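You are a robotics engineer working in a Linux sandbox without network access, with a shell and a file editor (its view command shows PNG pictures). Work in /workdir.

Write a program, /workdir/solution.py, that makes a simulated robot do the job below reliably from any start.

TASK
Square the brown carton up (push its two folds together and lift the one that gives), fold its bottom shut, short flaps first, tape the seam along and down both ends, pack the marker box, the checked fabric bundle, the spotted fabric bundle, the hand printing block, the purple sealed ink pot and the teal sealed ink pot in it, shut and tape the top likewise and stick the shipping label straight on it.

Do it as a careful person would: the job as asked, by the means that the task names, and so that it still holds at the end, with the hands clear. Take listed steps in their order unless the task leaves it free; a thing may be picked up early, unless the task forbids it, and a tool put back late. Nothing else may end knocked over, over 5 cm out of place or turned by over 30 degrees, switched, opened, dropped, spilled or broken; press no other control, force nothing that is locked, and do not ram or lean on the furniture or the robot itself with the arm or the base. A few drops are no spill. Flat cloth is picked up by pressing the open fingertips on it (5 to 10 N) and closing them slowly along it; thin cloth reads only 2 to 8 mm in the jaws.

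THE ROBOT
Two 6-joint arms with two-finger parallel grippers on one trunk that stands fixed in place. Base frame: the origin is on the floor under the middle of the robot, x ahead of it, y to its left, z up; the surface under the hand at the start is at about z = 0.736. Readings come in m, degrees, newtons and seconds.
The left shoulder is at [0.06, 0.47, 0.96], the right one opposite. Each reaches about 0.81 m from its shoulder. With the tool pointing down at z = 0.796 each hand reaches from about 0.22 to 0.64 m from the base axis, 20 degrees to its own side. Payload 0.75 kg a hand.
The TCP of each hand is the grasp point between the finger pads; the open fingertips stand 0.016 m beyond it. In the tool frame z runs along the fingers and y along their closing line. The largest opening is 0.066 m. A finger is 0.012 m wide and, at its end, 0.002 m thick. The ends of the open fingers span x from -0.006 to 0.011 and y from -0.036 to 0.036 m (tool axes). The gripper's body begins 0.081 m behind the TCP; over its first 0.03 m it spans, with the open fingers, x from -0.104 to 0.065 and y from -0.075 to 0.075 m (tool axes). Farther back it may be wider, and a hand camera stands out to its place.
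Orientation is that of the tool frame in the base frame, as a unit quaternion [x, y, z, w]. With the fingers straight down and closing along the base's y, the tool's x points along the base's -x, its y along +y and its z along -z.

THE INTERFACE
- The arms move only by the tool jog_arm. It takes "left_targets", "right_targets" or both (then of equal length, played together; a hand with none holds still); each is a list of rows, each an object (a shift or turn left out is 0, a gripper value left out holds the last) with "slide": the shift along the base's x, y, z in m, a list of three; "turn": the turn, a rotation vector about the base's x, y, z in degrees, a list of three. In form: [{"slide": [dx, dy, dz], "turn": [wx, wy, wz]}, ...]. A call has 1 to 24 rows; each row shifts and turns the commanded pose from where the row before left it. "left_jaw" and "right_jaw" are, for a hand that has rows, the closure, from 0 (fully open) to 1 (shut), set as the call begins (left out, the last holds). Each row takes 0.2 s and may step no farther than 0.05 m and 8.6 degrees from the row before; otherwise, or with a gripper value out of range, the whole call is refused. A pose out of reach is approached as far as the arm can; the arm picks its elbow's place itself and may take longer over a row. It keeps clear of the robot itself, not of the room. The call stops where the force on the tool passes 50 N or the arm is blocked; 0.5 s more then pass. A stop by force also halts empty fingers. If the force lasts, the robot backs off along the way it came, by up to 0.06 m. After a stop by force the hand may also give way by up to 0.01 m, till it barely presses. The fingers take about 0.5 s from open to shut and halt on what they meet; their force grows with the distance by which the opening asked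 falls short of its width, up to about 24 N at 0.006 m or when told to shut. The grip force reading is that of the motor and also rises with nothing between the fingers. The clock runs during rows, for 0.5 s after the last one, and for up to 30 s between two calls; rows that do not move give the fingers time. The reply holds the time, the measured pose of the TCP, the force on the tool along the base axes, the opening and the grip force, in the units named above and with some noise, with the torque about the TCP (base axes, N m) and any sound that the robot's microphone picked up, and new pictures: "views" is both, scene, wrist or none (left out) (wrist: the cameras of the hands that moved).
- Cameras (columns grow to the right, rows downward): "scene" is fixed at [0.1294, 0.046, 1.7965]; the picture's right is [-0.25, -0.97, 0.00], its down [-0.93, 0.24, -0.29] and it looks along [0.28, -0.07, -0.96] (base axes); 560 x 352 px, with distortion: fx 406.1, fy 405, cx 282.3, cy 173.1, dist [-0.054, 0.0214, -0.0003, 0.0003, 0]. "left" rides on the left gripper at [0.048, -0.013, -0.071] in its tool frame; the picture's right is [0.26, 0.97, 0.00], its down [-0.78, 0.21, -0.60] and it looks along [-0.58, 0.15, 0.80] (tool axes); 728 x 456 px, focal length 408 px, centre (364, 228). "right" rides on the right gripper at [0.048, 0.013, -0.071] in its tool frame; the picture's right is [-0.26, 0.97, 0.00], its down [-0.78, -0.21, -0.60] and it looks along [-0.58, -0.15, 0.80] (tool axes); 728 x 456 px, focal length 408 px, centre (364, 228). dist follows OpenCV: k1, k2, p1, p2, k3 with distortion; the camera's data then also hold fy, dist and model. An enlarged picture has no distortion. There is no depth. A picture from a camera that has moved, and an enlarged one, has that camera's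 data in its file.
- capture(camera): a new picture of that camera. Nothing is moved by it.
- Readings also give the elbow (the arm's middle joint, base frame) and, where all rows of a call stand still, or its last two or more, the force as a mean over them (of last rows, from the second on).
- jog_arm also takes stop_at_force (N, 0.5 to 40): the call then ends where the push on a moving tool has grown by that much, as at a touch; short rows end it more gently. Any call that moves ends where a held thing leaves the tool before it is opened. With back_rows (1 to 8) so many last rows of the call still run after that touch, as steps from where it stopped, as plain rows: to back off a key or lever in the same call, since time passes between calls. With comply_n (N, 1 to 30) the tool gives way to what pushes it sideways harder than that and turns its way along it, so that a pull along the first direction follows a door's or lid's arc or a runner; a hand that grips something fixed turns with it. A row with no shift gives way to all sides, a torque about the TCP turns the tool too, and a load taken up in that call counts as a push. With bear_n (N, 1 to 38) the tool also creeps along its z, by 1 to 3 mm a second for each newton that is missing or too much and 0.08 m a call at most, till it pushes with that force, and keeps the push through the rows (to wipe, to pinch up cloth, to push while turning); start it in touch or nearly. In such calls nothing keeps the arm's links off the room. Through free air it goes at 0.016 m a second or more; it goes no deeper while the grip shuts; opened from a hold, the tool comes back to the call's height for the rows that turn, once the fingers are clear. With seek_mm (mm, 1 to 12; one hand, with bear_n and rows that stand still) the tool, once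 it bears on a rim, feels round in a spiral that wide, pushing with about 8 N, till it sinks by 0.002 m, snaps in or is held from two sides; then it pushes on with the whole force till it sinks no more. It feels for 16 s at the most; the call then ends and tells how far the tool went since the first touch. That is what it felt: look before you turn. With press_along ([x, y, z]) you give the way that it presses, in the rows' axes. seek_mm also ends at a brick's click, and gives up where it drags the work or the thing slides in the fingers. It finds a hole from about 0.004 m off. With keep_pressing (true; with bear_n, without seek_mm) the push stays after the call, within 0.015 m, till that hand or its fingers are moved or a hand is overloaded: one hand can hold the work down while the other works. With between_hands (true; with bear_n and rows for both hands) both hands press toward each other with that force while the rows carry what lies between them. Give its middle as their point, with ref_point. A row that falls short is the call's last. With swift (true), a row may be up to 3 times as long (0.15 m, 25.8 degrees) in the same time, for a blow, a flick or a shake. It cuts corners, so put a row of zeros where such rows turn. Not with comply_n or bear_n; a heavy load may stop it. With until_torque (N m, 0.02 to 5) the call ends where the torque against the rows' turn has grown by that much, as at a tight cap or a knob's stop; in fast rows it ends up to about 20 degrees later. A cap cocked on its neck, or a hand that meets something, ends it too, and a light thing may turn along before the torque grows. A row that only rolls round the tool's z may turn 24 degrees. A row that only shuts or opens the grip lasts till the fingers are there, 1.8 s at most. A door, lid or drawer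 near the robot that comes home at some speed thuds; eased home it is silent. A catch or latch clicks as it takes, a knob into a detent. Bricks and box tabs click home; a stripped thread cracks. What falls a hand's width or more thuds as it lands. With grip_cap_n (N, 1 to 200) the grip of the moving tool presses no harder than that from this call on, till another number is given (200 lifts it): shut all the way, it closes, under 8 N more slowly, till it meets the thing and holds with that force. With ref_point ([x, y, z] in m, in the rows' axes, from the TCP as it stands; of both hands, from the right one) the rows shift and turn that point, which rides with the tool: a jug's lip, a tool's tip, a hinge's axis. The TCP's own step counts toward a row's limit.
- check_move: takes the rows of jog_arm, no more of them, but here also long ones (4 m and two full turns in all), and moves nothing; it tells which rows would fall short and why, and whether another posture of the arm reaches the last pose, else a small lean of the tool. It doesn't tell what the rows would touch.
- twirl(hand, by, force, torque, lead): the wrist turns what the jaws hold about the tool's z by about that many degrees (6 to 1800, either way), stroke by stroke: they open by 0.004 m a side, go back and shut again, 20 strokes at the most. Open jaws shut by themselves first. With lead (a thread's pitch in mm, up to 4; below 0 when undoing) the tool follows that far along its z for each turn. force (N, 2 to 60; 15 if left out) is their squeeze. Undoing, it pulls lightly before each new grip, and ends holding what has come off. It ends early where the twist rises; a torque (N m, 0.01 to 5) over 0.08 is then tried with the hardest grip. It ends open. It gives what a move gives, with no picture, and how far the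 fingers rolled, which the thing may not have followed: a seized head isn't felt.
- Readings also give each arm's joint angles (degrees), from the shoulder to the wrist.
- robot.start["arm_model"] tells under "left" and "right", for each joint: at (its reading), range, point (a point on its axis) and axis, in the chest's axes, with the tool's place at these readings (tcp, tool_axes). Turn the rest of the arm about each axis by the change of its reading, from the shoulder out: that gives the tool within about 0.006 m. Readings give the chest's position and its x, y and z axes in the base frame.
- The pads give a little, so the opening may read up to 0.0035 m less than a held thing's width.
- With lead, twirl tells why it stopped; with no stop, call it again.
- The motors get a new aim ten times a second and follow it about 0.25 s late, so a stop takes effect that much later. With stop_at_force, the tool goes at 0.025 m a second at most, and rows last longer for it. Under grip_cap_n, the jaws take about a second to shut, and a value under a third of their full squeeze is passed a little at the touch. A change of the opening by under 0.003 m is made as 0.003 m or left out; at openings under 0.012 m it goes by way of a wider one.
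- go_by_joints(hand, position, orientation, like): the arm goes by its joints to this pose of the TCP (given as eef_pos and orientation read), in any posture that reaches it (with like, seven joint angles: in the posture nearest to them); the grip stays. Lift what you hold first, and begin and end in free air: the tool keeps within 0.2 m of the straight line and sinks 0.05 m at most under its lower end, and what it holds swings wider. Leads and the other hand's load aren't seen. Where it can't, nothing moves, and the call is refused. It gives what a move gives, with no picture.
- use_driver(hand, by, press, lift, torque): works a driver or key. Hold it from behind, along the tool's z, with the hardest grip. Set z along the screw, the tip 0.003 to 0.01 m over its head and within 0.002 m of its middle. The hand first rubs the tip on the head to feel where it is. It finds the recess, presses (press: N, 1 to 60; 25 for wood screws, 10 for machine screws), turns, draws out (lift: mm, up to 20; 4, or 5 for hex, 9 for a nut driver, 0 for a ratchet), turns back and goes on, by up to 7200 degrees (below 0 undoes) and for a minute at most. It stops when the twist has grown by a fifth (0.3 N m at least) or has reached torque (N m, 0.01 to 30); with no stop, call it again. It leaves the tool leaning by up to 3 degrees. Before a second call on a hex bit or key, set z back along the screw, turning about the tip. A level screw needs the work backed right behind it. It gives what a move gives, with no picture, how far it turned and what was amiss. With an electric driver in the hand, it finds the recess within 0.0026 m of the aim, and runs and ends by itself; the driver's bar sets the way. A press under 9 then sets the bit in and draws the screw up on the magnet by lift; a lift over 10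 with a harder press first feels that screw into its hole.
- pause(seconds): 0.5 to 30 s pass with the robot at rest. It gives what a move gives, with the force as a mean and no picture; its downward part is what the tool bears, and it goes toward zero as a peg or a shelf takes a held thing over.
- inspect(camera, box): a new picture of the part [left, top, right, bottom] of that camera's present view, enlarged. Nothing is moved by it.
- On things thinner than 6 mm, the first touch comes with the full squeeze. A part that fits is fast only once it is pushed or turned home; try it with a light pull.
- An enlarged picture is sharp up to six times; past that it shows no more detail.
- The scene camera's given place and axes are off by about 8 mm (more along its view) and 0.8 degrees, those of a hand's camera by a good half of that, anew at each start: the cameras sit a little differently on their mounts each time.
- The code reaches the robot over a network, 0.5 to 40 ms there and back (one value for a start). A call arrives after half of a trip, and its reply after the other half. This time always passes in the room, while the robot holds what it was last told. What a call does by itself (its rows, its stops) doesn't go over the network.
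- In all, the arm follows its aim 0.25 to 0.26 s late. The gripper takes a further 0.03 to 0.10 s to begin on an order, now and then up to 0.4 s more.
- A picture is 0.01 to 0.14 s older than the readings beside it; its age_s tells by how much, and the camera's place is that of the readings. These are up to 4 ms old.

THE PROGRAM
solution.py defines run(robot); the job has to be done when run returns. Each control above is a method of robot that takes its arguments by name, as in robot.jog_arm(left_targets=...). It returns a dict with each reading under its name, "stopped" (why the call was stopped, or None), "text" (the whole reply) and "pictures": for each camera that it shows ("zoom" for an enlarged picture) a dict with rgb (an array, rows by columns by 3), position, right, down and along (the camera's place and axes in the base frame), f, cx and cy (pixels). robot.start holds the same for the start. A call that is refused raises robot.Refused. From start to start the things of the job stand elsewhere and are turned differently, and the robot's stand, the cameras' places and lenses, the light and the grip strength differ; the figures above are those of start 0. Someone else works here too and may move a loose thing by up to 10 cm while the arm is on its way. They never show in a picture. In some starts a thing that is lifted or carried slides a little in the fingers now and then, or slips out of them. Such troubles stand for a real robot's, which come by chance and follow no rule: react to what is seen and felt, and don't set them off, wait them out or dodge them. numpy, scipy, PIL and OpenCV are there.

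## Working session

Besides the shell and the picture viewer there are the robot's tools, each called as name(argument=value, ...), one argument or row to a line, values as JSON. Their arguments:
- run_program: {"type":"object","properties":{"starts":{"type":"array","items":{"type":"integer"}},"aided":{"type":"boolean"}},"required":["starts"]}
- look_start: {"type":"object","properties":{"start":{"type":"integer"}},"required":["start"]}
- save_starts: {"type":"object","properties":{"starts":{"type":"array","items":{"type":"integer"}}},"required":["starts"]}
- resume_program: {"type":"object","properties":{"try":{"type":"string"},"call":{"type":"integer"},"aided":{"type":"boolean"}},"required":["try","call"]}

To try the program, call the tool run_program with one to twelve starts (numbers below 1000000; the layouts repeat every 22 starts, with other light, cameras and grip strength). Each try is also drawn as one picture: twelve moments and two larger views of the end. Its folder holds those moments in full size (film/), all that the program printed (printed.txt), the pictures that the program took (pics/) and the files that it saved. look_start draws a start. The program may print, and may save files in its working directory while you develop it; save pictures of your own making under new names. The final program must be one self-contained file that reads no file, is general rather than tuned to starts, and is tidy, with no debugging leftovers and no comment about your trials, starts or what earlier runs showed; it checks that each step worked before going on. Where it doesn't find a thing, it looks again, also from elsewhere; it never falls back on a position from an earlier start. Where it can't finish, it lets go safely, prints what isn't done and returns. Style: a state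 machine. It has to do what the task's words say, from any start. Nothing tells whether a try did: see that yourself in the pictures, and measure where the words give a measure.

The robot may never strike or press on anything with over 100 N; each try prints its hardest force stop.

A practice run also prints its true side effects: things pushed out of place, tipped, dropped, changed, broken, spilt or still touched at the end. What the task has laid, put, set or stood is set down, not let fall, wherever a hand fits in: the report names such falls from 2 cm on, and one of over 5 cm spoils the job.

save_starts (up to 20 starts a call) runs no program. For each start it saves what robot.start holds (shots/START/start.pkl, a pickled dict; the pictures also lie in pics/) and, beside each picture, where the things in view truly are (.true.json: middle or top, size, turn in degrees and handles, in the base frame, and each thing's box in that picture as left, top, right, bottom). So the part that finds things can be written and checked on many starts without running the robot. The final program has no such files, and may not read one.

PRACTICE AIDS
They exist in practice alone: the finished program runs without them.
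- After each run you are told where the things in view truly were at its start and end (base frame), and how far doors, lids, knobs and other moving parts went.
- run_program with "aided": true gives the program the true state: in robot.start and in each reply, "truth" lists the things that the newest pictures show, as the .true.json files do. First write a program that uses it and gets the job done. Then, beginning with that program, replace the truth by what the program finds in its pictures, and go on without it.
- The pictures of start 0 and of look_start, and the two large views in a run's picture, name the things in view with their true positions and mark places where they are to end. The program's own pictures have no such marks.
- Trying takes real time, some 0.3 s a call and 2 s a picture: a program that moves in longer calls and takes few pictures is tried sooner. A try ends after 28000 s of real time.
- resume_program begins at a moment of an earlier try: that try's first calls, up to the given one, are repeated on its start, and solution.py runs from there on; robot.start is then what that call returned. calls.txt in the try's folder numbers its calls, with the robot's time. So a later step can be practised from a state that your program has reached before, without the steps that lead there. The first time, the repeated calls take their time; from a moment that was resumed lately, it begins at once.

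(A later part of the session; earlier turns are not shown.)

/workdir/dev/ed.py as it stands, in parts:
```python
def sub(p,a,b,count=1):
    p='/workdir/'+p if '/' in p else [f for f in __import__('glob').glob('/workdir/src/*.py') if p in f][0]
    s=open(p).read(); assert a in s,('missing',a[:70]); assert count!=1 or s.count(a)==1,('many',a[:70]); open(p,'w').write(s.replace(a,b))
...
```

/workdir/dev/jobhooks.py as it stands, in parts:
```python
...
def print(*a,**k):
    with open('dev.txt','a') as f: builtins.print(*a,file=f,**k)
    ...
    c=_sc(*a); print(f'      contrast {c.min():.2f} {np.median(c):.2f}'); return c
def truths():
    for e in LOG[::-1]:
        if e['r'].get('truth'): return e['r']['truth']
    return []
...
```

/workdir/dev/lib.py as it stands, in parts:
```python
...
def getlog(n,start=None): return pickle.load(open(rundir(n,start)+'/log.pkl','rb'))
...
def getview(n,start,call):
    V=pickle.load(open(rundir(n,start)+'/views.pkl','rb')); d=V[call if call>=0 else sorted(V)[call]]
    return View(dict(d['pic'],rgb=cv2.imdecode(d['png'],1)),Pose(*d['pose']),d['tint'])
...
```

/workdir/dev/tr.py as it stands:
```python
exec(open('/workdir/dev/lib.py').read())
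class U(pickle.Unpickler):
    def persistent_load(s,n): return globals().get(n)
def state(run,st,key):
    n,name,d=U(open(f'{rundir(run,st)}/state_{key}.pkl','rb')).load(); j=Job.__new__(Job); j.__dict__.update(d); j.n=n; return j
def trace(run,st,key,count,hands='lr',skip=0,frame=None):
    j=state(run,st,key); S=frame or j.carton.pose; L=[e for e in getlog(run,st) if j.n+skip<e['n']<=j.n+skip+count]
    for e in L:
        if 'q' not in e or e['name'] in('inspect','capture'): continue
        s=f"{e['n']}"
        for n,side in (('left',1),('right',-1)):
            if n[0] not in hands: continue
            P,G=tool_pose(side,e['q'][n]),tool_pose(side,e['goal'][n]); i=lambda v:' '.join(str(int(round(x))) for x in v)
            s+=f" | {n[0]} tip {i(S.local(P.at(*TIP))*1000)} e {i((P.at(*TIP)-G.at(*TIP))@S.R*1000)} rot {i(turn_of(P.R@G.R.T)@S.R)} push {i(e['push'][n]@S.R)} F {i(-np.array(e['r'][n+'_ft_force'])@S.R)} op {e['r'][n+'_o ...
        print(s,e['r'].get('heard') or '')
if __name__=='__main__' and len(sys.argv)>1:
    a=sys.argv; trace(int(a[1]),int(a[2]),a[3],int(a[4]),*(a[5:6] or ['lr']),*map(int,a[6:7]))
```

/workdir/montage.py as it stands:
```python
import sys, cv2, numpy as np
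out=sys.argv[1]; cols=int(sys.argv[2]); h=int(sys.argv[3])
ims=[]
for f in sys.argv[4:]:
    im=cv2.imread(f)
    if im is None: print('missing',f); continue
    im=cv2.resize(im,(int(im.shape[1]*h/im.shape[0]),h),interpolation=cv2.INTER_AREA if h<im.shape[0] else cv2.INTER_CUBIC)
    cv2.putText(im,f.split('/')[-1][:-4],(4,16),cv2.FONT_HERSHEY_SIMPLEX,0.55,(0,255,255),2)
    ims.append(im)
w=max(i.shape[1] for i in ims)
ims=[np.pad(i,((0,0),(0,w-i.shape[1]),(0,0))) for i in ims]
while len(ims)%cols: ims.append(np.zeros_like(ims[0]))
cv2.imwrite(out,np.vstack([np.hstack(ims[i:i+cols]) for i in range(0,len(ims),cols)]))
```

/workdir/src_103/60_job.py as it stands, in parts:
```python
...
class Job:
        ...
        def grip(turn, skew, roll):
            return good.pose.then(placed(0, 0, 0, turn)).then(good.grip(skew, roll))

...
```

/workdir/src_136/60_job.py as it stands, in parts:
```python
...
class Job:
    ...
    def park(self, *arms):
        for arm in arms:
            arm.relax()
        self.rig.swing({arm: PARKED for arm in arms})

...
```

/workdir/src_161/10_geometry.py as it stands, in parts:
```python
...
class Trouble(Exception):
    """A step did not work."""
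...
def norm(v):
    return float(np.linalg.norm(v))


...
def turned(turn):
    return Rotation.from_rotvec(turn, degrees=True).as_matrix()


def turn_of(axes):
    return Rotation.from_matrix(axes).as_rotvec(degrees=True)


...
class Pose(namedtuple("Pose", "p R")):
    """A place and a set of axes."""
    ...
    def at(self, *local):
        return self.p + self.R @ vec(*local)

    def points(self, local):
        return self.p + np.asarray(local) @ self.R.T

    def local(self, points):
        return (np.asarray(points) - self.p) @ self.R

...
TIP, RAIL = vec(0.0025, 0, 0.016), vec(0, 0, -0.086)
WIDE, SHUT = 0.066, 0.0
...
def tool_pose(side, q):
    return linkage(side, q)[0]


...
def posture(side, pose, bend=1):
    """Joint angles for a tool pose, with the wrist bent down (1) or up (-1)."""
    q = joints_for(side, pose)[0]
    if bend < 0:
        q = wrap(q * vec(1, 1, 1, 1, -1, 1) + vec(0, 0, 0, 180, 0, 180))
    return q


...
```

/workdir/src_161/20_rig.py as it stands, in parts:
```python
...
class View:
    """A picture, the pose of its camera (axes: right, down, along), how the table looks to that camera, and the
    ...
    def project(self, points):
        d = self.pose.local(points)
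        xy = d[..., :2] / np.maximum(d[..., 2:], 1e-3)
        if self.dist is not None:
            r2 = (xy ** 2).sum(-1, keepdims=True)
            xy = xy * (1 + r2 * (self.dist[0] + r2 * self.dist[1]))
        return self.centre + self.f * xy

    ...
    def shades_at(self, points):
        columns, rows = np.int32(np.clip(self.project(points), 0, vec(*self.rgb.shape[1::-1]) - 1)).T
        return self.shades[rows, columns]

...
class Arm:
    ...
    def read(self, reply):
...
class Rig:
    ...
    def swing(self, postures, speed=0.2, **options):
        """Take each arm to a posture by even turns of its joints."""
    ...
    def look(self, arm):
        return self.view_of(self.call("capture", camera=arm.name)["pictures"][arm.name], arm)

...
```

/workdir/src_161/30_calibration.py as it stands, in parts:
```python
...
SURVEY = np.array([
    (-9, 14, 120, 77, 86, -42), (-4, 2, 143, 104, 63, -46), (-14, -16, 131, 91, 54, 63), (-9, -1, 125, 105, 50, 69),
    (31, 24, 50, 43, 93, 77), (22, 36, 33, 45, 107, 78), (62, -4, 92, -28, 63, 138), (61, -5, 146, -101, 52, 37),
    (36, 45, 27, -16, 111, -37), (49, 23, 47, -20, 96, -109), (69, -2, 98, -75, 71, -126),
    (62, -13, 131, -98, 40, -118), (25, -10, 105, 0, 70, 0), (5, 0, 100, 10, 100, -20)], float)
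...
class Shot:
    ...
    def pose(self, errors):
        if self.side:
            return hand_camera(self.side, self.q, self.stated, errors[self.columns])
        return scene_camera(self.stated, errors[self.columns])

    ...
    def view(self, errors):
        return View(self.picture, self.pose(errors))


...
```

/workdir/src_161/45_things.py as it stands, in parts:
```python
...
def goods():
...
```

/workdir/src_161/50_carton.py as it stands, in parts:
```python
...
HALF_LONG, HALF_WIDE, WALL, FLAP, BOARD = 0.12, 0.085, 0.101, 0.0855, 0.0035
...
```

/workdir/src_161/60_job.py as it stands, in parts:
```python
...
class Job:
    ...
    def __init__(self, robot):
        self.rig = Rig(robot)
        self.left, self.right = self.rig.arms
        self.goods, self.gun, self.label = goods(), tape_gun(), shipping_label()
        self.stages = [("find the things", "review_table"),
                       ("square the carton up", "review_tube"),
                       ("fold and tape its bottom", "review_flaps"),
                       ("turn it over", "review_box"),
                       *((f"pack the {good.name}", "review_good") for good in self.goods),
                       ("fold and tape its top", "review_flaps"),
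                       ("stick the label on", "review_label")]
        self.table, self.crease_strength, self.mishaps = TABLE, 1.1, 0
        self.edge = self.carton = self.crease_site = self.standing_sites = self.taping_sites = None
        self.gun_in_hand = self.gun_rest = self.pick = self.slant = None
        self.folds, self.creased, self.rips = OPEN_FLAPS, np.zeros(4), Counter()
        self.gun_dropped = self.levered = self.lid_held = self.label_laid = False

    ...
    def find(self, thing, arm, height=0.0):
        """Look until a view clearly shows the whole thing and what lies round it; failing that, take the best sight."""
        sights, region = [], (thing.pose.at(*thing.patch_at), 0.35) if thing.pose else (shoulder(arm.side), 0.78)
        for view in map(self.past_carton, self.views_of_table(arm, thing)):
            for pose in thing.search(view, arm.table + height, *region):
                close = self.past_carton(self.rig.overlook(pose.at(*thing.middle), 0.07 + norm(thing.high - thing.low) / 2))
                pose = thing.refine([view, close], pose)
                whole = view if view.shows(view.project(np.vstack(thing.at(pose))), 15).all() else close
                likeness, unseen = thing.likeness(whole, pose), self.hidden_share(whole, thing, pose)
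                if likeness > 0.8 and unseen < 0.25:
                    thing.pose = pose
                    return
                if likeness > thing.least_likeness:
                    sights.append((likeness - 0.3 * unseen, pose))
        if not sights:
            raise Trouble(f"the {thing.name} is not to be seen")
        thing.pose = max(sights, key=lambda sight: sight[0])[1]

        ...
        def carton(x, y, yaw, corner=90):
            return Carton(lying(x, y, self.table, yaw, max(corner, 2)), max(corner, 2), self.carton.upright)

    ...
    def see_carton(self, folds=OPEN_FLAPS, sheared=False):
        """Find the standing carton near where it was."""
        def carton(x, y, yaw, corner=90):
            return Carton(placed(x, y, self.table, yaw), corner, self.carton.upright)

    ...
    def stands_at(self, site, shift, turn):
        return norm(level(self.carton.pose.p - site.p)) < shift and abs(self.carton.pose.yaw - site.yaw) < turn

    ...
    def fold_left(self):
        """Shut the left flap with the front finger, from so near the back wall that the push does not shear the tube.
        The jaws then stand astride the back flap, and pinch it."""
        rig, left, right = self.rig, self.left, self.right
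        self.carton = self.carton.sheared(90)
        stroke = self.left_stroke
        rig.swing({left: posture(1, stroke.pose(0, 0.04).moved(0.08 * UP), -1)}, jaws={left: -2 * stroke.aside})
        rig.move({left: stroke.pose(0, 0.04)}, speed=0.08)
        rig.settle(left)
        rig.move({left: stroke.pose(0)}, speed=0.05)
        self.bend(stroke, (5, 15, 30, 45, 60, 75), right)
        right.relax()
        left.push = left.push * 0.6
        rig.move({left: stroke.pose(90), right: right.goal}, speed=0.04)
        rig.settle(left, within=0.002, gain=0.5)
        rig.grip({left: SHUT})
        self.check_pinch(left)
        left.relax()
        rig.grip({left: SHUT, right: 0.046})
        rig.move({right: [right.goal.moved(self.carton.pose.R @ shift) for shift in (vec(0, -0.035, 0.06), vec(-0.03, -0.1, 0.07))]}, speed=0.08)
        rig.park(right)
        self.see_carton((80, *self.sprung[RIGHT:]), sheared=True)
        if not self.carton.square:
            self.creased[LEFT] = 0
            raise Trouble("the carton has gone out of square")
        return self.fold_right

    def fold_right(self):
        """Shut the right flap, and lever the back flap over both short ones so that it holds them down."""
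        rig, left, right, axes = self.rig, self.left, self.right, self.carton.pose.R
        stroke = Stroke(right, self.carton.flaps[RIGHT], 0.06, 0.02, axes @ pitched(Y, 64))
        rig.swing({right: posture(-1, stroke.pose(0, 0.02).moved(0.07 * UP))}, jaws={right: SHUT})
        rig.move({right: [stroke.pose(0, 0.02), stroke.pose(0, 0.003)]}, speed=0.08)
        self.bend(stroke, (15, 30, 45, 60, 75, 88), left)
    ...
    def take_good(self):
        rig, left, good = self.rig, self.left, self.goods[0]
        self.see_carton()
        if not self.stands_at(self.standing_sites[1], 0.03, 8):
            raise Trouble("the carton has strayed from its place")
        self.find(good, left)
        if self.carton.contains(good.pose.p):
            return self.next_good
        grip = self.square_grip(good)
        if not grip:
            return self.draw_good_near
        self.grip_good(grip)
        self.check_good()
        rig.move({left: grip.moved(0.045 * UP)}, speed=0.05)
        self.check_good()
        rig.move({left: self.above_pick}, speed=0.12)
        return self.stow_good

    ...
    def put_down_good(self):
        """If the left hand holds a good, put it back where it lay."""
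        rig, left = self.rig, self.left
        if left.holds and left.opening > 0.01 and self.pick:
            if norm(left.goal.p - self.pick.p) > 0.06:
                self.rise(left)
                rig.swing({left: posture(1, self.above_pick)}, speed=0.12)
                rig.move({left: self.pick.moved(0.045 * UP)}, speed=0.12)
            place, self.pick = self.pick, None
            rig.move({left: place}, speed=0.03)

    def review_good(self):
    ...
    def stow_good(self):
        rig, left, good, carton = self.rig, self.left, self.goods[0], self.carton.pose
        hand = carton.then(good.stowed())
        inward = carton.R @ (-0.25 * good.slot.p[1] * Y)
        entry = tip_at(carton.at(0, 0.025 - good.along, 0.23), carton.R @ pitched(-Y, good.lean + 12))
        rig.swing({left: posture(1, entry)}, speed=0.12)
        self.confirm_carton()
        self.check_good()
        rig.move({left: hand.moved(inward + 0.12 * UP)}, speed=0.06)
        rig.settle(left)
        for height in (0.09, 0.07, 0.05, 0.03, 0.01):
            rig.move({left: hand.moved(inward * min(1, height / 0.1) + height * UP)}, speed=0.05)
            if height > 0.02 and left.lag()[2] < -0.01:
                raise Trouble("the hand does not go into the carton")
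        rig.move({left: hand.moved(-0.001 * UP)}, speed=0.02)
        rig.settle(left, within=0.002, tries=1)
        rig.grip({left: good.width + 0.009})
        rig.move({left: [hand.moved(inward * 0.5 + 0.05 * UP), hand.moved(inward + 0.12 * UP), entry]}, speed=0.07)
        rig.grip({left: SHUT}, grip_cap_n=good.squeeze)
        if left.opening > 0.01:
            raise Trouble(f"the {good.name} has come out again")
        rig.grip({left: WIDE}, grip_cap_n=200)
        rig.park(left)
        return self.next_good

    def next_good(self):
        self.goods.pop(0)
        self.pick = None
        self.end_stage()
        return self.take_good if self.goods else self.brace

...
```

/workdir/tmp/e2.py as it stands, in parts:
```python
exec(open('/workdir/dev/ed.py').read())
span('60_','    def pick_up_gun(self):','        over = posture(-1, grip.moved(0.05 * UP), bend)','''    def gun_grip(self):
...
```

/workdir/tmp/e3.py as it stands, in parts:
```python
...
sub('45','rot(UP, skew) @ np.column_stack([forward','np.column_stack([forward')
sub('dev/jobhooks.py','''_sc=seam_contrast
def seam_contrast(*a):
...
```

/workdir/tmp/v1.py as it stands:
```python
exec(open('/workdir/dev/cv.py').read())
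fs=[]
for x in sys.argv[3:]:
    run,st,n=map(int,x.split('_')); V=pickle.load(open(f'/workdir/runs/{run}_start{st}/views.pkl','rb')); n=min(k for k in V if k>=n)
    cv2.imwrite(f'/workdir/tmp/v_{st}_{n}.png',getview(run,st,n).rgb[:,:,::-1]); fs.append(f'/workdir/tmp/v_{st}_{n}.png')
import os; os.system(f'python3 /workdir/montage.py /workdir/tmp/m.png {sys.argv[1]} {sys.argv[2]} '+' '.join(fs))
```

```bash
cd /workdir; cat > tmp/a1.py <<'E'
exec(open('/workdir/dev/cv.py').read())
run,st,a,b=map(int,sys.argv[1:5]); n=sys.argv[5]; side=1 if n=='left' else -1
for e in getlog(run,st):
    if a<=e['n']<=b and 'q' in e and e['name'] not in('inspect','capture'):
        P=tool_pose(side,e['q'][n]); G=tool_pose(side,e['goal'][n])
        print(e['n'],P.at(*TIP).round(3),((P.at(*TIP)-G.at(*TIP))*1000).round(),e['goal'][n].round(),np.delete(e['r'][n+'_joint angles'],2).round(),e['r'].get(n+'_opening'))
E
python3 tmp/a1.py 161 79 407 426 left; grep -h "out of reach, app" runs/1[3-6]*/dev.txt | cut -d: -f2- | cut -c1-150 | sort | uniq -c | sort -rn | head -40
```

```text
407 [0.47  0.266 0.998] [ 56. 246.  25.] [ 49.  39.  46.   9.  84. -39.] [26. 16. 78.  2. 80.  4.] 0.0414
408 [0.408 0.017 0.973] [-7. -3.  0.] [ 49.  39.  46.   9.  84. -39.] [ 50.  38.  47.   7.  84. -38.] 0.0414
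410 [0.448 0.04  0.88 ] [-2. -2. -2.] [ 54.  39.  64. -17.  64. -29.] [ 55.  40.  64. -18.  64. -29.] 0.0414
411 [0.449 0.044 0.88 ] [-0.  2. -2.] [ 54.  39.  64. -17.  64. -29.] [ 55.  40.  64. -19.  64. -28.] 0.0414
412 [0.45  0.044 0.882] [0. 2. 0.] [ 54.  39.  64. -17.  64. -29.] [ 55.  39.  64. -20.  64. -28.] 0.0414
413 [0.45  0.039 0.884] [ 0. -3.  2.] [ 54.  39.  64. -17.  64. -29.] [ 55.  39.  64. -19.  64. -27.] 0.0414
414 [0.448 0.041 0.855] [-1. -3.  3.] [ 54.  41.  67. -18.  60. -27.] [ 55.  41.  67. -20.  59. -26.] 0.0414
415 [0.448 0.043 0.835] [-2. -3.  2.] [ 53.  42.  69. -19.  57. -26.] [ 55.  42.  69. -20.  56. -25.] 0.0414
416 [0.448 0.046 0.815] [-1. -3.  3.] [ 53.  43.  71. -19.  54. -25.] [ 54.  43.  71. -21.  53. -24.] 0.0414
417 [0.448 0.049 0.795] [-1. -4.  3.] [ 53.  45.  73. -20.  51. -24.] [ 54.  44.  72. -22.  51. -23.] 0.0414
418 [0.449 0.051 0.778] [ 0. -5.  6.] [ 53.  46.  74. -21.  48. -23.] [ 54.  46.  74. -23.  48. -22.] 0.0417
419 [0.452 0.051 0.773] [ 3. -6. 12.] [ 53.  47.  74. -21.  47. -22.] [ 54.  46.  74. -23.  46. -21.] 0.0417
420 [0.453 0.051 0.771] [ 4. -6. 10.] [ 53.  47.  74. -21.  47. -22.] [ 54.  46.  74. -23.  46. -21.] 0.0423
421 [0.453 0.052 0.772] [ 5. -6. 10.] [ 53.  47.  74. -21.  47. -22.] [ 54.  46.  74. -24.  46. -21.] 0.051
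422 [0.45  0.056 0.76 ] [ -4.   4. -11.] [ 53.  46.  74. -22.  46. -22.] [ 54.  46.  78. -26.  41. -19.] 0.051
423 [0.452 0.056 0.763] [-1.  5. -9.] [ 53.  46.  74. -22.  46. -22.] [ 54.  45.  79. -26.  41. -18.] 0.0655
424 [0.428 0.063 0.823] [ -3.   8. -14.] [ 55.  37.  78. -21.  52. -23.] [ 56.  36.  83. -24.  46. -19.] 0.0658
425 [0.413 0.079 1.065] [ -5.   8. -12.] [ 55.  27.  48. -16.  90. -36.] [ 56.  22.  59. -18.  82. -33.] 0.0658
426 [0.235 0.525 1.067] [ -4.   6. -16.] [-15. -32. 112.   0. 100. -15.] [-16. -34. 116.  -2.  96. -16.] 0.0658
      2  row 3 (row 3: the arm would meet the robot's body; short by 0.004 m and 0.0 degrees)
      1  row 2 (row 2: the arm would meet the robot's body; short by 0.018 m and 5.0 degrees)
      1  row 1 (row 1: the arm would meet the robot's body; short by 0.003 m and 0.0 degrees)
      1  row 1 (row 1: the arm can't take that pose from this posture; short by 0.0 m and 3.0 degrees)
```

```bash
cd /workdir; cat > tmp/a3.py <<'E'
exec(open('/workdir/dev/cv.py').read())
run,st,a,b=map(int,sys.argv[1:5]); n=sys.argv[5]; side=1 if n=='left' else -1
aim=None
for e in getlog(run,st):
    kw=e['kw']
    if e['name']=='go_by_joints' and kw['hand']==n: aim=Pose(np.array(kw['position']),Rotation.from_quat(kw['orientation']).as_matrix())
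    if e['name']=='jog_arm' and aim is not None and e['r']:
        for r in kw.get(n+'_targets',[]): aim=Pose(aim.p+r['slide'],turned(np.array(r['turn']))@aim.R)
    if (a<=e['n']<=b or e['n']==392) and 'q' in e and e['name'] not in('inspect','capture'):
        R=Rotation.from_quat(e['r'][n+'_orientation']).as_matrix()
        print(e['n'],e['name'],((e['r'][n+'_eef_pos']-aim.p)*1000).round(),turn_of(R@aim.R.T).round(1),e['goal'][n].round())
E
python3 tmp/a3.py 161 79 418 428 left;  python3 tmp/a3.py 161 78 752 760 right; python3 - <<'E'
exec(open('/workdir/dev/cv.py').read())
for r,s,n in ((161,79,421),(161,78,755)):
    print([e['r']['text'] for e in getlog(r,s) if e['n']==n][0][:500])
E
```

```text
392 jog_arm [ 2. -0. -4.] [-0.1  0.4 -0.5] [-15. -32. 112.   0. 100. -15.]
418 jog_arm [-1.  0. -1.] [ 0.3  0.3 -0. ] [ 53.  46.  74. -21.  48. -23.]
419 jog_arm [ 1. -1.  5.] [-0.2 -0.2 -0.2] [ 53.  47.  74. -21.  47. -22.]
420 jog_arm [ 4. -5. 13.] [-1.2 -1.2 -0.7] [ 53.  47.  74. -21.  47. -22.]
421 jog_arm [ 4. -5. 14.] [-1.2 -1.5 -0.7] [ 53.  47.  74. -21.  47. -22.]
422 jog_arm [ -3.   4. -13.] [-1.  -1.  -0.9] [ 53.  46.  74. -22.  46. -22.]
423 jog_arm [ -1.   5. -11.] [-1.5 -1.6 -0.9] [ 53.  46.  74. -22.  46. -22.]
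424 jog_arm [  0.   6. -21.] [-0.8 -1.2 -0.5] [ 55.  37.  78. -21.  52. -23.]
425 jog_arm [  2.  -1. -22.] [-0.5 -0.9 -0.6] [ 55.  27.  48. -16.  90. -36.]
426 jog_arm [ 3.  2. -4.] [ 2.3 -2.3 -0.3] [-15. -32. 112.   0. 100. -15.]
427 go_by_joints [-2.  1. -5.] [0.2 0.8 0.1] [-15. -32. 112.   0. 100. -15.]
428 go_by_joints [-2.  1. -5.] [0.  0.8 0.1] [-15. -32. 112.   0. 100. -15.]
392 jog_arm [ 2. -0. -3.] [ 0.2  0.4 -0.2] [-15. -32. 112.   0. 100. -15.]
752 jog_arm [-2.  1. -6.] [0.9 1.1 0.4] [ -49.   41.  125. -122.  -85.  -78.]
753 jog_arm [-0. -1. -2.] [-0.3  0.   0.1] [ -49.   41.  125. -122.  -85.  -78.]
754 jog_arm [-0. -1. -2.] [-0.4 -0.8  0.1] [ -49.   41.  125. -122.  -85.  -78.]
755 jog_arm [ 13.  -1. -67.] [0.4 0.1 0.1] [ -52.   26.  132. -124.  -90.  -71.]
756 jog_arm [ 14.  -3. -68.] [1.2 0.7 0.2] [ -50.    0.  125. -121.  -99.  -56.]
758 jog_arm [ 17.   1. -74.] [-2.   0.2 -0.2] [  63.   -2.  126.   25.  -52. -102.]
759 jog_arm [ 14.  -4. -62.] [-0.5 -0.5 -0.2] [  63.   20.  132.   25.  -52. -102.]
760 jog_arm [ 12.  -8. -68.] [-1.7  0.3  0.1] [  63.   20.  132.   25.  -52. -102.]
clock: 630.5
left_eef_pos: [0.4426, 0.0439, 0.788]
left_orientation: [0.691, 0.694, 0.124, 0.159]
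left_ft_force: [-2.1, 3.8, 0.2]
left_mean force: [-0.8, 1.95, 0.18]
left_ft_torque: [-0.24, -0.03, -0.02]
left_opening: 0.051
left_grip_force: 0.1
left_joint angles: [53.9, 46.2, 0.0, 74.4, -23.8, 45.5, -21.2]
left_elbow: [0.212, 0.2621, 1.124]
left hand out of reach, approached as far as the arm can: row 1 (row 1: the arm can't take that pose from this posture; short by 0.0 m and 3.0 degrees)
right
clock: 1107.1
left_eef_pos: [0.2442, 0.5034, 1.102]
left_orientation: [-0.015, 0.998, -0.066, 0.017]
left_ft_force: [0.8, 0.7, -5.3]
left_ft_torque: [0.03, -0.26, 0.05]
left_opening: 0.0657
left_grip_force: 0.0
left_joint angles: [-18.6, -32.0, 0.0, 111.6, 7.9, 100.7, -15.4]
left_elbow: [-0.0431, 0.4349, 1.2459]
right_eef_pos: [0.3214, -0.5175, 0.8274]
right_orientation: [0.759, -0.111, 0.108, -0.633]
right_ft_force: [4.5, -2.8, -9.7]
right_ft_torque: [-0.23, 0.03, -0.1]
right_opening: 0.0
right
```

```bash
cd /workdir; python3 - <<'E'
exec(open('/workdir/dev/cv.py').read())
V=pickle.load(open('/workdir/runs/161_start79/views.pkl','rb')); print([(n,V[n]['cam']) for n in V if 428<n<451])
E
python3 tmp/v1.py 3 300 161_79_430 161_79_436 161_79_440 161_79_443 161_79_446 161_79_449; grep -n -A4 "def contains" src/50_carton.py
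```

```text
[(429, 'zoom'), (430, 'zoom'), (431, 'zoom'), (433, 'left'), (435, 'zoom'), (436, 'zoom'), (437, 'zoom'), (438, 'zoom'), (440, 'left'), (443, 'left'), (446, 'left'), (449, 'left')]
76:    def contains(self, point):
77-        return (np.abs(self.pose.local(point)[:2]) < (HALF_WIDE, HALF_LONG)).all()
78-
79-    def sheared(self, corner):
80-        """The carton as it would stand at another corner angle while its back wall is held."""
```

View /workdir/tmp/m.png

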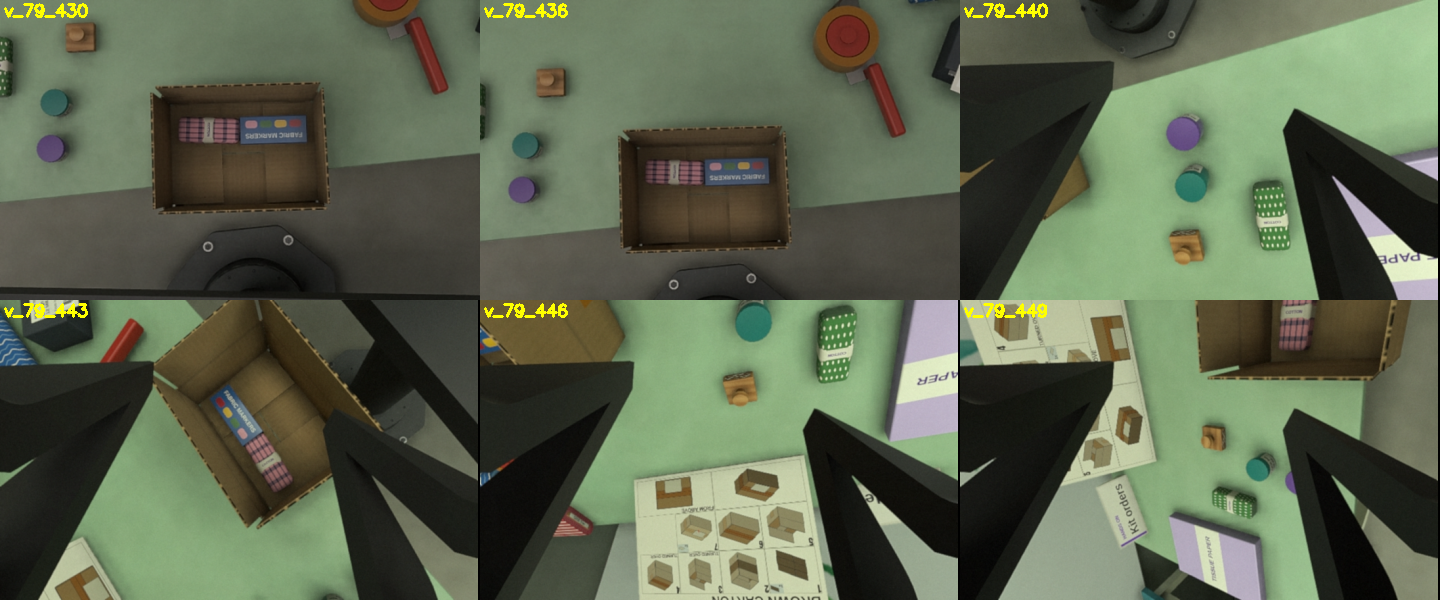

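```bash
cd /workdir; cat dev/lib.py | head -40; cat > tmp/a4.py <<'E'
exec(open('/workdir/dev/cv.py').read())
import glob,re
grid=np.stack(np.meshgrid(np.arange(-0.06,0.061,0.002),np.arange(-0.11,0.111,0.002),[0.025]),-1)[:,:,0]
def plan(v,c): return v.shades_at(c.pose.points(grid))
def news(a,b):
    d=cv2.GaussianBlur(a-b,(0,0),1); d-=np.median(d,axis=(0,1))
    m=np.uint8(np.linalg.norm(d*(2,2,1),axis=-1)>0.2)
    return cv2.blur(np.float32(m),(17,17),borderType=cv2.BORDER_CONSTANT).max()
for d in sorted(glob.glob('/workdir/runs/161_start*')+glob.glob('/workdir/runs/152_start*')):
    run,st=map(int,re.findall(r'\d+',d.split('/')[-1])); T=open(d+'/dev.txt').read()
    V=pickle.load(open(d+'/views.pkl','rb'))
    keys=re.findall(r'== (\d+) (\w+)',T); last=None; s=''
    for (n,k),(n2,k2) in zip(keys,keys[1:]):
        if k.startswith('take_good'):
            x=V[int(n)+1]; v=View(dict(x['pic'],rgb=cv2.imdecode(x['png'],1)),Pose(*x['pose']),x['tint'])
            j=state(run,st,k2); p=plan(v,j.carton); g=len(state(run,st,k).goods)
            if last: s+=f" {'+' if g<last[1] else '='}{news(p,last[0]):.2f}"
            last=p,g
    print(run,st,s)
E
python3 tmp/a4.py
```

```text
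import glob as _g
exec(''.join(open(f).read() for f in sorted(_g.glob('/workdir/src/*.py'))))
import json,pickle,glob,os,sys,time
np.set_printoptions(precision=4,suppress=True,linewidth=200)
def rundir(n,start=None): return glob.glob(f'/workdir/runs/{int(n):03d}_start{"*" if start is None else start}')[0]
def getlog(n,start=None): return pickle.load(open(rundir(n,start)+'/log.pkl','rb'))
def out(im,name='m'): cv2.imwrite(f'/workdir/tmp/{name}.png',np.ascontiguousarray(im[:,:,::-1]))
def loadpic(f):
    f=f[:-4] if f.endswith('.png') else f
    p=json.load(open(f+'.json'))
    p={k:(np.array(v) if isinstance(v,list) else v) for k,v in p.items()}
    p['rgb']=cv2.imread(f+'.png')[:,:,::-1].copy()
    return p
def tile(ims,cols):
    h=max(i.shape[0] for i in ims);w=max(i.shape[1] for i in ims)
    ims=[np.pad(i,((0,h-i.shape[0]),(0,w-i.shape[1]),(0,0))) for i in ims]
    while len(ims)%cols: ims.append(np.zeros_like(ims[0]))
    return np.vstack([np.hstack(ims[i:i+cols]) for i in range(0,len(ims),cols)])
def getview(n,start,call):
    V=pickle.load(open(rundir(n,start)+'/views.pkl','rb')); d=V[call if call>=0 else sorted(V)[call]]
    return View(dict(d['pic'],rgb=cv2.imdecode(d['png'],1)),Pose(*d['pose']),d['tint'])
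COL=dict(table=(0,90,0),grey=(90,90,90),card=(200,140,60),tape=(255,200,0),red=(255,0,0),blue=(0,0,255),teal=(0,200,200),purple=(160,0,255),pink=(255,120,200),green=(0,255,0),lilac=(200,180,255),white=(255,255,255))
def classes(v):
    im=np.zeros_like(v.rgb)
    for k,c in COL.items(): im[v.colours[k]]=c
    return im
def drawn(v,pieces,col=(0,255,255),im=None):
    im=v.rgb.copy() if im is None else im
    cv2.drawContours(im,cv2.findContours(outline(v,pieces),1,2)[0],-1,col,1); return im
152 1037  =0.00 +1.00 +1.00 +0.98 +1.00 +1.00
152 58  +1.00 +1.00 +1.00 +0.74 +1.00
152 59  =0.00 +1.00 +1.00 +1.00 +0.65 +1.00
152 60  +1.00 +1.00 +0.85 +0.84 +0.91
152 61  =0.00 +1.00 +1.00 +1.00 +0.48 +0.81
152 62  =0.00 =0.00 +1.00 +1.00 +1.00 +0.79 +1.00
152 63  +1.00 +1.00 +1.00 +0.62 +1.00
152 64  =0.00 +1.00 +1.00 +1.00 +1.00 +1.00
152 65  =0.00 +1.00 +1.00 +1.00 +0.54 +1.00
152 66  =0.00 +1.00 +1.00 +1.00 +0.61 +1.00
152 67  +1.00 +1.00 +1.00 +0.52 +1.00
152 68  +1.00 =0.04 +1.00 +1.00 +0.86 +1.00
161 69  =0.00 +1.00 =0.00 +1.00 +1.00 +0.65 +1.00
161 70  +1.00 +1.00 +1.00 +0.98 +1.00
161 71  +1.00 +1.00 +1.00 +0.37 +1.00
161 72  =0.00 =0.01 +0.12 +1.00 +0.60 +0.02 +0.41
161 73  +1.00 +1.00 +1.00 +0.58 +1.00
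161 74  +1.00 +1.00 +1.00 +0.88 +1.00
161 75  =0.00 +1.00 +1.00 +1.00 +1.00 +1.00
161 76  =0.00 +1.00 +1.00 +1.00 +0.84 +1.00
161 77  +1.00 +1.00 +1.00 +0.70 =0.00 +1.00
161 78  +1.00 +1.00 +1.00 +1.00 +1.00
161 79  +1.00 =1.00 =0.00 =0.00 =0.00
161 80  +1.00 =0.00 +1.00 +1.00 +0.21 +1.00
```

```bash
cd /workdir; grep -E "take_good|in:" runs/161_start72/dev.txt | cut -c1-200; n=$(grep -E "== .* take_good7" runs/161_start72/dev.txt | cut -d' ' -f2); m=$(grep -E "== .* take_good6" runs/161_start80/dev.txt | cut -d' ' -f2); python3 tmp/v1.py 2 352 161_72_$((n+1)) 161_80_$((m+1))
```

```text
== 479 take_good t=739 k=0.78
== 496 take_good1 t=760 k=0.78
== 520 take_good2 t=795 k=0.78
    in: mark [ 39. -56.  19.] 0 
== 553 take_good3 t=842 k=0.78
    in: mark [ 42. -57.  19.] 0 chec [41. 58. 25.] 0 
== 590 take_good4 t=893 k=0.78
    in: mark [ 42. -57.  19.] 0 chec [43. 59. 25.] 0 spot [-33.  58.  25.] 0 
== 627 take_good5 t=944 k=0.78
    in: mark [ 41. -57.  19.] 0 chec [44. 59. 25.] 0 spot [-32.  58.  25.] 0 hand [-30. -76.  31.] 0 
== 662 take_good6 t=993 k=0.78
    in: mark [ 41. -57.  19.] 0 chec [44. 59. 25.] 0 spot [-32.  58.  25.] 0 hand [-31. -76.  31.] 0 seal [-41. -17.  28.] 5 
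== 695 take_good7 t=1041 k=0.78
    in: mark [ 41. -57.  19.] 0 chec [44. 59. 25.] 0 spot [-32.  58.  25.] 0 hand [-31. -76.  30.] 0 seal [-41. -17.  28.] 5 seal [ 40. -49.  49.] 0 
```

View /workdir/tmp/m.png

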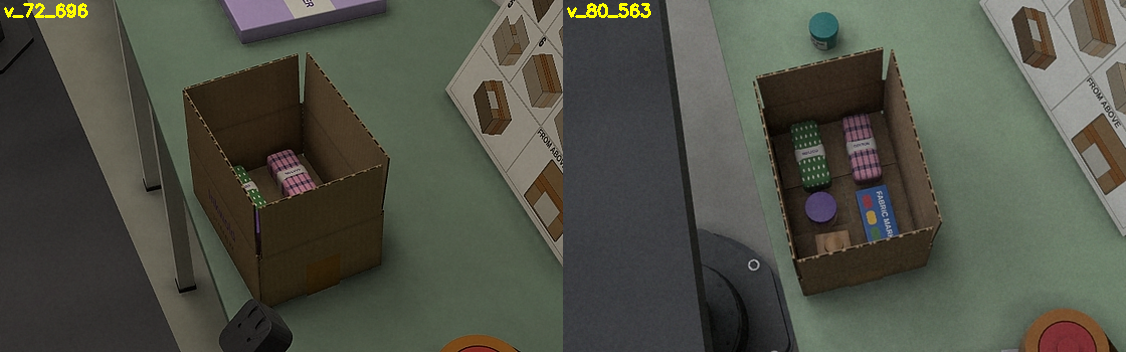

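```bash
cd /workdir; cat > tmp/a5.py <<'E'
exec(open('/workdir/dev/cv.py').read())
v=getview(161,79,443); print(SURVEY[4],v.pose.p,v.pose.R[:,2])
for st in (72,79,80,69):
    j=state(161,st,'take_good'); s=j.standing_sites[1]; print(s.p,s.yaw,s.local(v.pose.p), v.project(s.points([(x,y,0.025) for x in(-.06,.06) for y in (-.11,.11)])).round().tolist())
print(HALF_WIDE,HALF_LONG,WALL,FLAP)
E
python3 tmp/a5.py; sed -n '/def take_stock/,/def fold_front/p' src/60_job.py | grep -n "let_go\|standing_sites"; sed -n 1,58p src/40_sight.py
```

```text
[31. 24. 50. 43. 93. 77.] [0.4047 0.1225 1.2325] [ 0.1299 -0.2054 -0.97  ]
[0.385  0.     0.7335] 2.0 [0.0239 0.1218 0.499 ] [[402.0, 74.0], [513.0, 220.0], [323.0, 133.0], [423.0, 280.0]]
[0.42   0.021  0.7441] 2.0 [-0.0118  0.102   0.4884] [[386.0, 100.0], [498.0, 253.0], [306.0, 160.0], [406.0, 313.0]]
[0.385  0.     0.7306] 2.0 [0.0239 0.1218 0.5019] [[402.0, 75.0], [513.0, 221.0], [324.0, 133.0], [424.0, 280.0]]
[0.385  0.     0.7399] 2.0 [0.0239 0.1218 0.4926] [[402.0, 71.0], [514.0, 220.0], [322.0, 131.0], [423.0, 280.0]]
0.085 0.12 0.101 0.0855
24:        self.standing_sites = [placed(ahead, min(self.crease_site[1] - 0.01, FOLDING_Y), self.table, -4),
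156:        site = self.standing_sites[self.carton.upright]
166:        return self.let_go if self.carton.upright else self.crease_walls
262:        site = self.standing_sites[1] if self.carton.upright else placed(self.standing_sites[0].p[0], FOLDING_Y, self.table, -4)
282:            return self.let_go


# ------------------------------------------------------------------- sight
# A thing is a list of convex pieces and a set of colours. It is found by moving its outline about until that
# covers as much of its colours, and as little of the table, as it can.

TABLE = 0.736


def brick(low, high):
    return np.array(list(itertools.product(*zip(low, high))), float)


WORKING_PLACE = brick((0.3, -0.4, TABLE), (0.6, 0.4, TABLE + 0.12))


def drum(x, y, radius, low, high):
    return np.array([vec(x, y, z) + radius * heading(a) for a in range(0, 360, 15) for z in (low, high)])


def widened(pieces, margin):
    return [np.vstack([piece + margin * heading(a) for a in range(0, 360, 60)]) for piece in pieces]


def outline(view, pieces):
    mask = np.zeros(view.rgb.shape[:2], np.uint8)
    for piece in pieces:
        ahead = piece[view.pose.local(piece)[:, 2] > 0.01]
        if len(ahead):
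            cv2.fillConvexPoly(mask, cv2.convexHull(np.int32(np.clip(view.project(ahead), -4000, 4000) * 16)), 1, shift=4)
    return mask


def hidden(view, pieces, behind):
    """How much of some pieces' outline others cover."""
    region = outline(view, pieces)
    return np.count_nonzero(region & outline(view, behind)) / max(np.count_nonzero(region), 1)


def fit(views, colours, shape, guess, steps, stiffness=0.0, doubt=0.0):
    """The numbers, near a guess, for which `shape` gives the pieces that fit the views best; `stiffness` is the
    cost of a step from the guess, and `doubt` that of each pixel covered."""
    evidence = [view.evidence(colours) - doubt for view in views]
    guess, steps = vec(*guess), vec(*steps)

    def misfit(change):
        pieces = shape(*(guess + change * steps))
        covered = sum(float(np.vdot(e, outline(view, pieces))) for view, e in zip(views, evidence))
        return stiffness * change @ change - covered

    change = np.zeros(len(guess))
    for size in (1, -0.6, 0.25):
        simplex = np.vstack([change, change + size * np.eye(len(guess))])
        change = optimize.minimize(misfit, change, method="Nelder-Mead",
                                   options={"initial_simplex": simplex, "xatol": 0.02, "fatol": 5}).x
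    return guess + change * steps
```

```bash
cd /workdir; tail -32 src/50_carton.py; cat > tmp/e1.py <<'E'
exec(open('/workdir/dev/ed.py').read())
open('/workdir/src/50_carton.py','a').write('''

def floor_plan(view, pose):
    """The shades inside the open carton at a pose, laid out as from above."""
    grid = np.stack(np.meshgrid(np.arange(-0.06, 0.061, 0.002), np.arange(-0.11, 0.111, 0.002), [0.025]), -1)[:, :, 0]
    return view.shades_at(pose.points(grid))


def change_between(before, after):
    """How fully the most changed patch, of about a small good's size, differs between two floor plans."""
    change = cv2.GaussianBlur(after - before, (0, 0), 1)
    changed = np.linalg.norm((change - np.median(change, axis=(0, 1))) * (2, 2, 1), axis=-1) > 0.2
    return cv2.blur(np.float32(changed), (17, 17), borderType=cv2.BORDER_CONSTANT).max()
''')
sub('60','self.gun_in_hand = self.gun_rest = self.pick = self.slant = None','self.gun_in_hand = self.gun_rest = self.pick = self.inside = self.slant = None')
sub('60','''        rig.park(right)
        return self.take_good

''','''        rig.park(right)
        self.look_inside()
        return self.take_good

    def look_inside(self):
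        """Look into the carton with the left hand; gives whether something has come into it since the last look."""
        rig, left = self.rig, self.left
        rig.swing({left: SURVEY[4]}, jaws={left: WIDE})
        before, self.inside = self.inside, floor_plan(rig.look(left), self.carton.pose)
        rig.park(left)
        return before is not None and change_between(before, self.inside) > 0.15

''')
sub('60','''        self.see_carton()
        return self.take_good if self.stands_at(self.standing_sites[1], 0.022, 6) else self.brace
''','''        self.see_carton()
        if self.over_carton and self.look_inside():
            return self.next_good
        self.over_carton = False
        return self.take_good if self.stands_at(self.standing_sites[1], 0.022, 6) else self.brace
''')
sub('60','''            place, self.pick = self.pick, None
''','''            place, self.pick = self.pick, None
            self.over_carton &= left.opening < 0.01
''')
sub('60','''        rig.swing({left: posture(1, entry)}, speed=0.12)
''','''        self.over_carton = True
        rig.swing({left: posture(1, entry)}, speed=0.12)
''')
sub('60','''        rig.grip({left: WIDE}, grip_cap_n=200)
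        rig.park(left)
        return self.next_good
''','''        rig.grip({left: WIDE}, grip_cap_n=200)
        if not self.look_inside():
            raise Trouble(f"the {good.name} is not in the carton")
        return self.next_good
''')
sub('60','''        self.goods.pop(0)
        self.pick = None
''','''        self.goods.pop(0)
        self.pick, self.over_carton = None, False
''')
sub('60','self.gun_dropped = self.levered = self.lid_held = self.label_laid = False','self.gun_dropped = self.levered = self.lid_held = self.over_carton = self.label_laid = False')
sub('60','(thing.pose.at(*thing.patch_at), 0.35) if','(thing.pose.at(*thing.patch_at), 0.35 + 0.05 * self.mishaps) if')
sub('dev/jobhooks.py','def truths():','''_cb=change_between
def change_between(*a):
    c=_cb(*a); print(f'      change {c:.2f}'); return c
def truths():''')
E
python3 tmp/e1.py; sed -n '/    def brace/,/    def crease_walls/p' src/60_job.py | head -60;  grep -n -B22 -A3 "return self.let_go$" src/60_job.py; cat dev/dryall.py | head -70
```

```text
    """The tool pose in which the edge of a fingertip rests on a face at a point."""
    return tip_at(point + outward * (np.abs(outward @ axes) @ vec(0.006, 0.0012, 0)), axes, aside)


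def tape_contrast(view, face, places):
    """How much a face's middle differs from the card on either side, at those places along its y that no arm hides."""
    def shade(y, low, high):
        points = [(side * x, y + along, 0) for side in (1, -1) for x in np.linspace(low, high, 6) for along in (-0.003, 0, 0.003)]
        return np.median(view.shades_at(face.points(points)), axis=0)

    clear = [y for y in places if hidden(view, [face.points(drum(0, y, 0.014, 0, 0))], view.arms) < 0.2]
    return np.array([norm(shade(y, 0.004, 0.014) - shade(y, 0.042, 0.065)) for y in clear or places])


def at_ends(side, pivot, gap=0.0):
    """A hand's pose with its shut fingers on an end wall; their ends only grip when they meet it nearly square."""
    outward = side * Y
    return pivot.then(touching((HALF_LONG + BOARD + gap) * outward, outward, pitched(-outward, 83)))


class Stroke(namedtuple("Stroke", "arm flap radius along axes aside", defaults=[0.0])):
    """How a fingertip folds a flap: where it touches the flap, and how the hand is held."""

    def point(self, fold):
        return self.flap.point(fold, self.radius, self.along)

    def pose(self, fold, gap=0.0):
        outward = self.flap.outward(fold)
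        return touching(self.point(fold) + gap * outward, outward, self.axes, self.aside)

    def force(self, fold):
        return self.flap.torque(fold) / self.radius
    def brace(self):
        """Hold the standing carton by its back flap, and draw it to its place if it has strayed."""
        rig, right = self.rig, self.right
        site = self.standing_sites[1] if self.carton.upright else placed(self.standing_sites[0].p[0], FOLDING_Y, self.table, -4)
        self.see_carton(self.sprung, sheared=not self.carton.upright)
        if self.carton.upright and ease(posture(-1, self.carton.back_pinch(0))) < -12:
            self.slide_carton(site, self.sprung)
        pinch = self.carton.back_pinch(0)
        over = pinch.moved(self.carton.pose.R @ vec(0, -0.035, 0.06))
        rig.swing({right: posture(-1, over.moved(self.carton.pose.R @ vec(-0.03, -0.065, 0.01)))}, jaws={right: 0.046})
        rig.move({right: over}, speed=0.08)
        rig.settle(right, within=0.002)
        self.confirm_carton(self.sprung)
        rig.move({right: pinch}, speed=0.06)
        rig.grip({right: SHUT})
        self.check_pinch(right)
        placed_well = Carton(site, 90, self.carton.upright).sheared(self.carton.corner)
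        if not self.stands_at(placed_well.pose, 0.022, 6):
            self.carton = placed_well
            rig.move({right: [pinch.moved(0.003 * UP), self.carton.back_pinch(0).moved(0.003 * UP), self.carton.back_pinch(0)]}, speed=0.04)
            rig.settle(right, within=0.003)
            self.see_carton(self.sprung, sheared=not self.carton.upright)
        if self.carton.upright and self.goods:
            return self.let_go
        return self.fold_left if self.carton.square else self.crease_walls

    @property
    def left_stroke(self):
        flap = self.carton.flaps[LEFT]
        return Stroke(self.left, flap, 0.05, HALF_WIDE - 0.016, pitched(flap.inward, STRADDLE), -0.019)

    def fold_left(self):
        """Shut the left flap with the front finger, from so near the back wall that the push does not shear the tube.
        The jaws then stand astride the back flap, and pinch it."""
        rig, left, right = self.rig, self.left, self.right
        self.carton = self.carton.sheared(90)
        stroke = self.left_stroke
        rig.swing({left: posture(1, stroke.pose(0, 0.04).moved(0.08 * UP), -1)}, jaws={left: -2 * stroke.aside})
        rig.move({left: stroke.pose(0, 0.04)}, speed=0.08)
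        rig.settle(left)
        rig.move({left: stroke.pose(0)}, speed=0.05)
        self.bend(stroke, (5, 15, 30, 45, 60, 75), right)
        right.relax()
        left.push = left.push * 0.6
        rig.move({left: stroke.pose(90), right: right.goal}, speed=0.04)
        rig.settle(left, within=0.002, gain=0.5)
        rig.grip({left: SHUT})
        self.check_pinch(left)
        left.relax()
        rig.grip({left: SHUT, right: 0.046})
        rig.move({right: [right.goal.moved(self.carton.pose.R @ shift) for shift in (vec(0, -0.035, 0.06), vec(-0.03, -0.1, 0.07))]}, speed=0.08)
        rig.park(right)
        self.see_carton((80, *self.sprung[RIGHT:]), sheared=True)
        if not self.carton.square:
            self.creased[LEFT] = 0
            raise Trouble("the carton has gone out of square")
        return self.fold_right

    def fold_right(self):
        """Shut the right flap, and lever the back flap over both short ones so that it holds them down."""
499-        """Hold the standing carton by its back flap, and draw it to its place if it has strayed."""
500-        rig, right = self.rig, self.right
501-        site = self.standing_sites[1] if self.carton.upright else placed(self.standing_sites[0].p[0], FOLDING_Y, self.table, -4)
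502-        self.see_carton(self.sprung, sheared=not self.carton.upright)
503-        if self.carton.upright and ease(posture(-1, self.carton.back_pinch(0))) < -12:
504-            self.slide_carton(site, self.sprung)
505-        pinch = self.carton.back_pinch(0)
506-        over = pinch.moved(self.carton.pose.R @ vec(0, -0.035, 0.06))
507-        rig.swing({right: posture(-1, over.moved(self.carton.pose.R @ vec(-0.03, -0.065, 0.01)))}, jaws={right: 0.046})
508-        rig.move({right: over}, speed=0.08)
509-        rig.settle(right, within=0.002)
510-        self.confirm_carton(self.sprung)
511-        rig.move({right: pinch}, speed=0.06)
512-        rig.grip({right: SHUT})
513-        self.check_pinch(right)
514-        placed_well = Carton(site, 90, self.carton.upright).sheared(self.carton.corner)
515-        if not self.stands_at(placed_well.pose, 0.022, 6):
516-            self.carton = placed_well
517-            rig.move({right: [pinch.moved(0.003 * UP), self.carton.back_pinch(0).moved(0.003 * UP), self.carton.back_pinch(0)]}, speed=0.04)
518-            rig.settle(right, within=0.003)
519-            self.see_carton(self.sprung, sheared=not self.carton.upright)
520-        if self.carton.upright and self.goods:
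521:            return self.let_go
522-        return self.fold_left if self.carton.square else self.crease_walls
523-
524-    @property
exec(open('/workdir/dev/dry.py').read())
class D2(Dry):
    def see_carton(s,*a,**k):
        if sys._getframe(1).f_code.co_name=='crease_walls': s.carton=s.carton.sheared(88)
    def grip_good(s,g):
        Job.grip_good(s,g); s.g0=g
    def withdraw(s,*a):
        if sys._getframe(1).f_code.co_name=='draw_good_near':
            g=s.goods[0]; g.pose=s.left.goal.then(s.g0.inverse().then(g.pose))
        Job.withdraw(s,*a)
import re
for n in range(20):
    j=D2(n); state=j.take_stock; k=0
    while state and k<90:
        name=state.__name__; k+=1
        try: state=state()
        except Trouble as e: print(n,name,'TROUBLE',e); state=None
        r=j.report(name)
        if any(int(x)<38 for x in re.findall(r'q2 (\d+)',r)) or any(int(x)<3 for x in re.findall(r'rng (-?\d+)',r)) or any(int(x)>9 for x in re.findall(r'jump (\d+)',r)) or name in sys.argv[2:] and str(n) in sys.argv[1].split(','): print(n,r)
    if j.stages: print(n,'LEFT',j.stages[0])
    if k>=90: print(n,'LOOP',name)
print('done')
```

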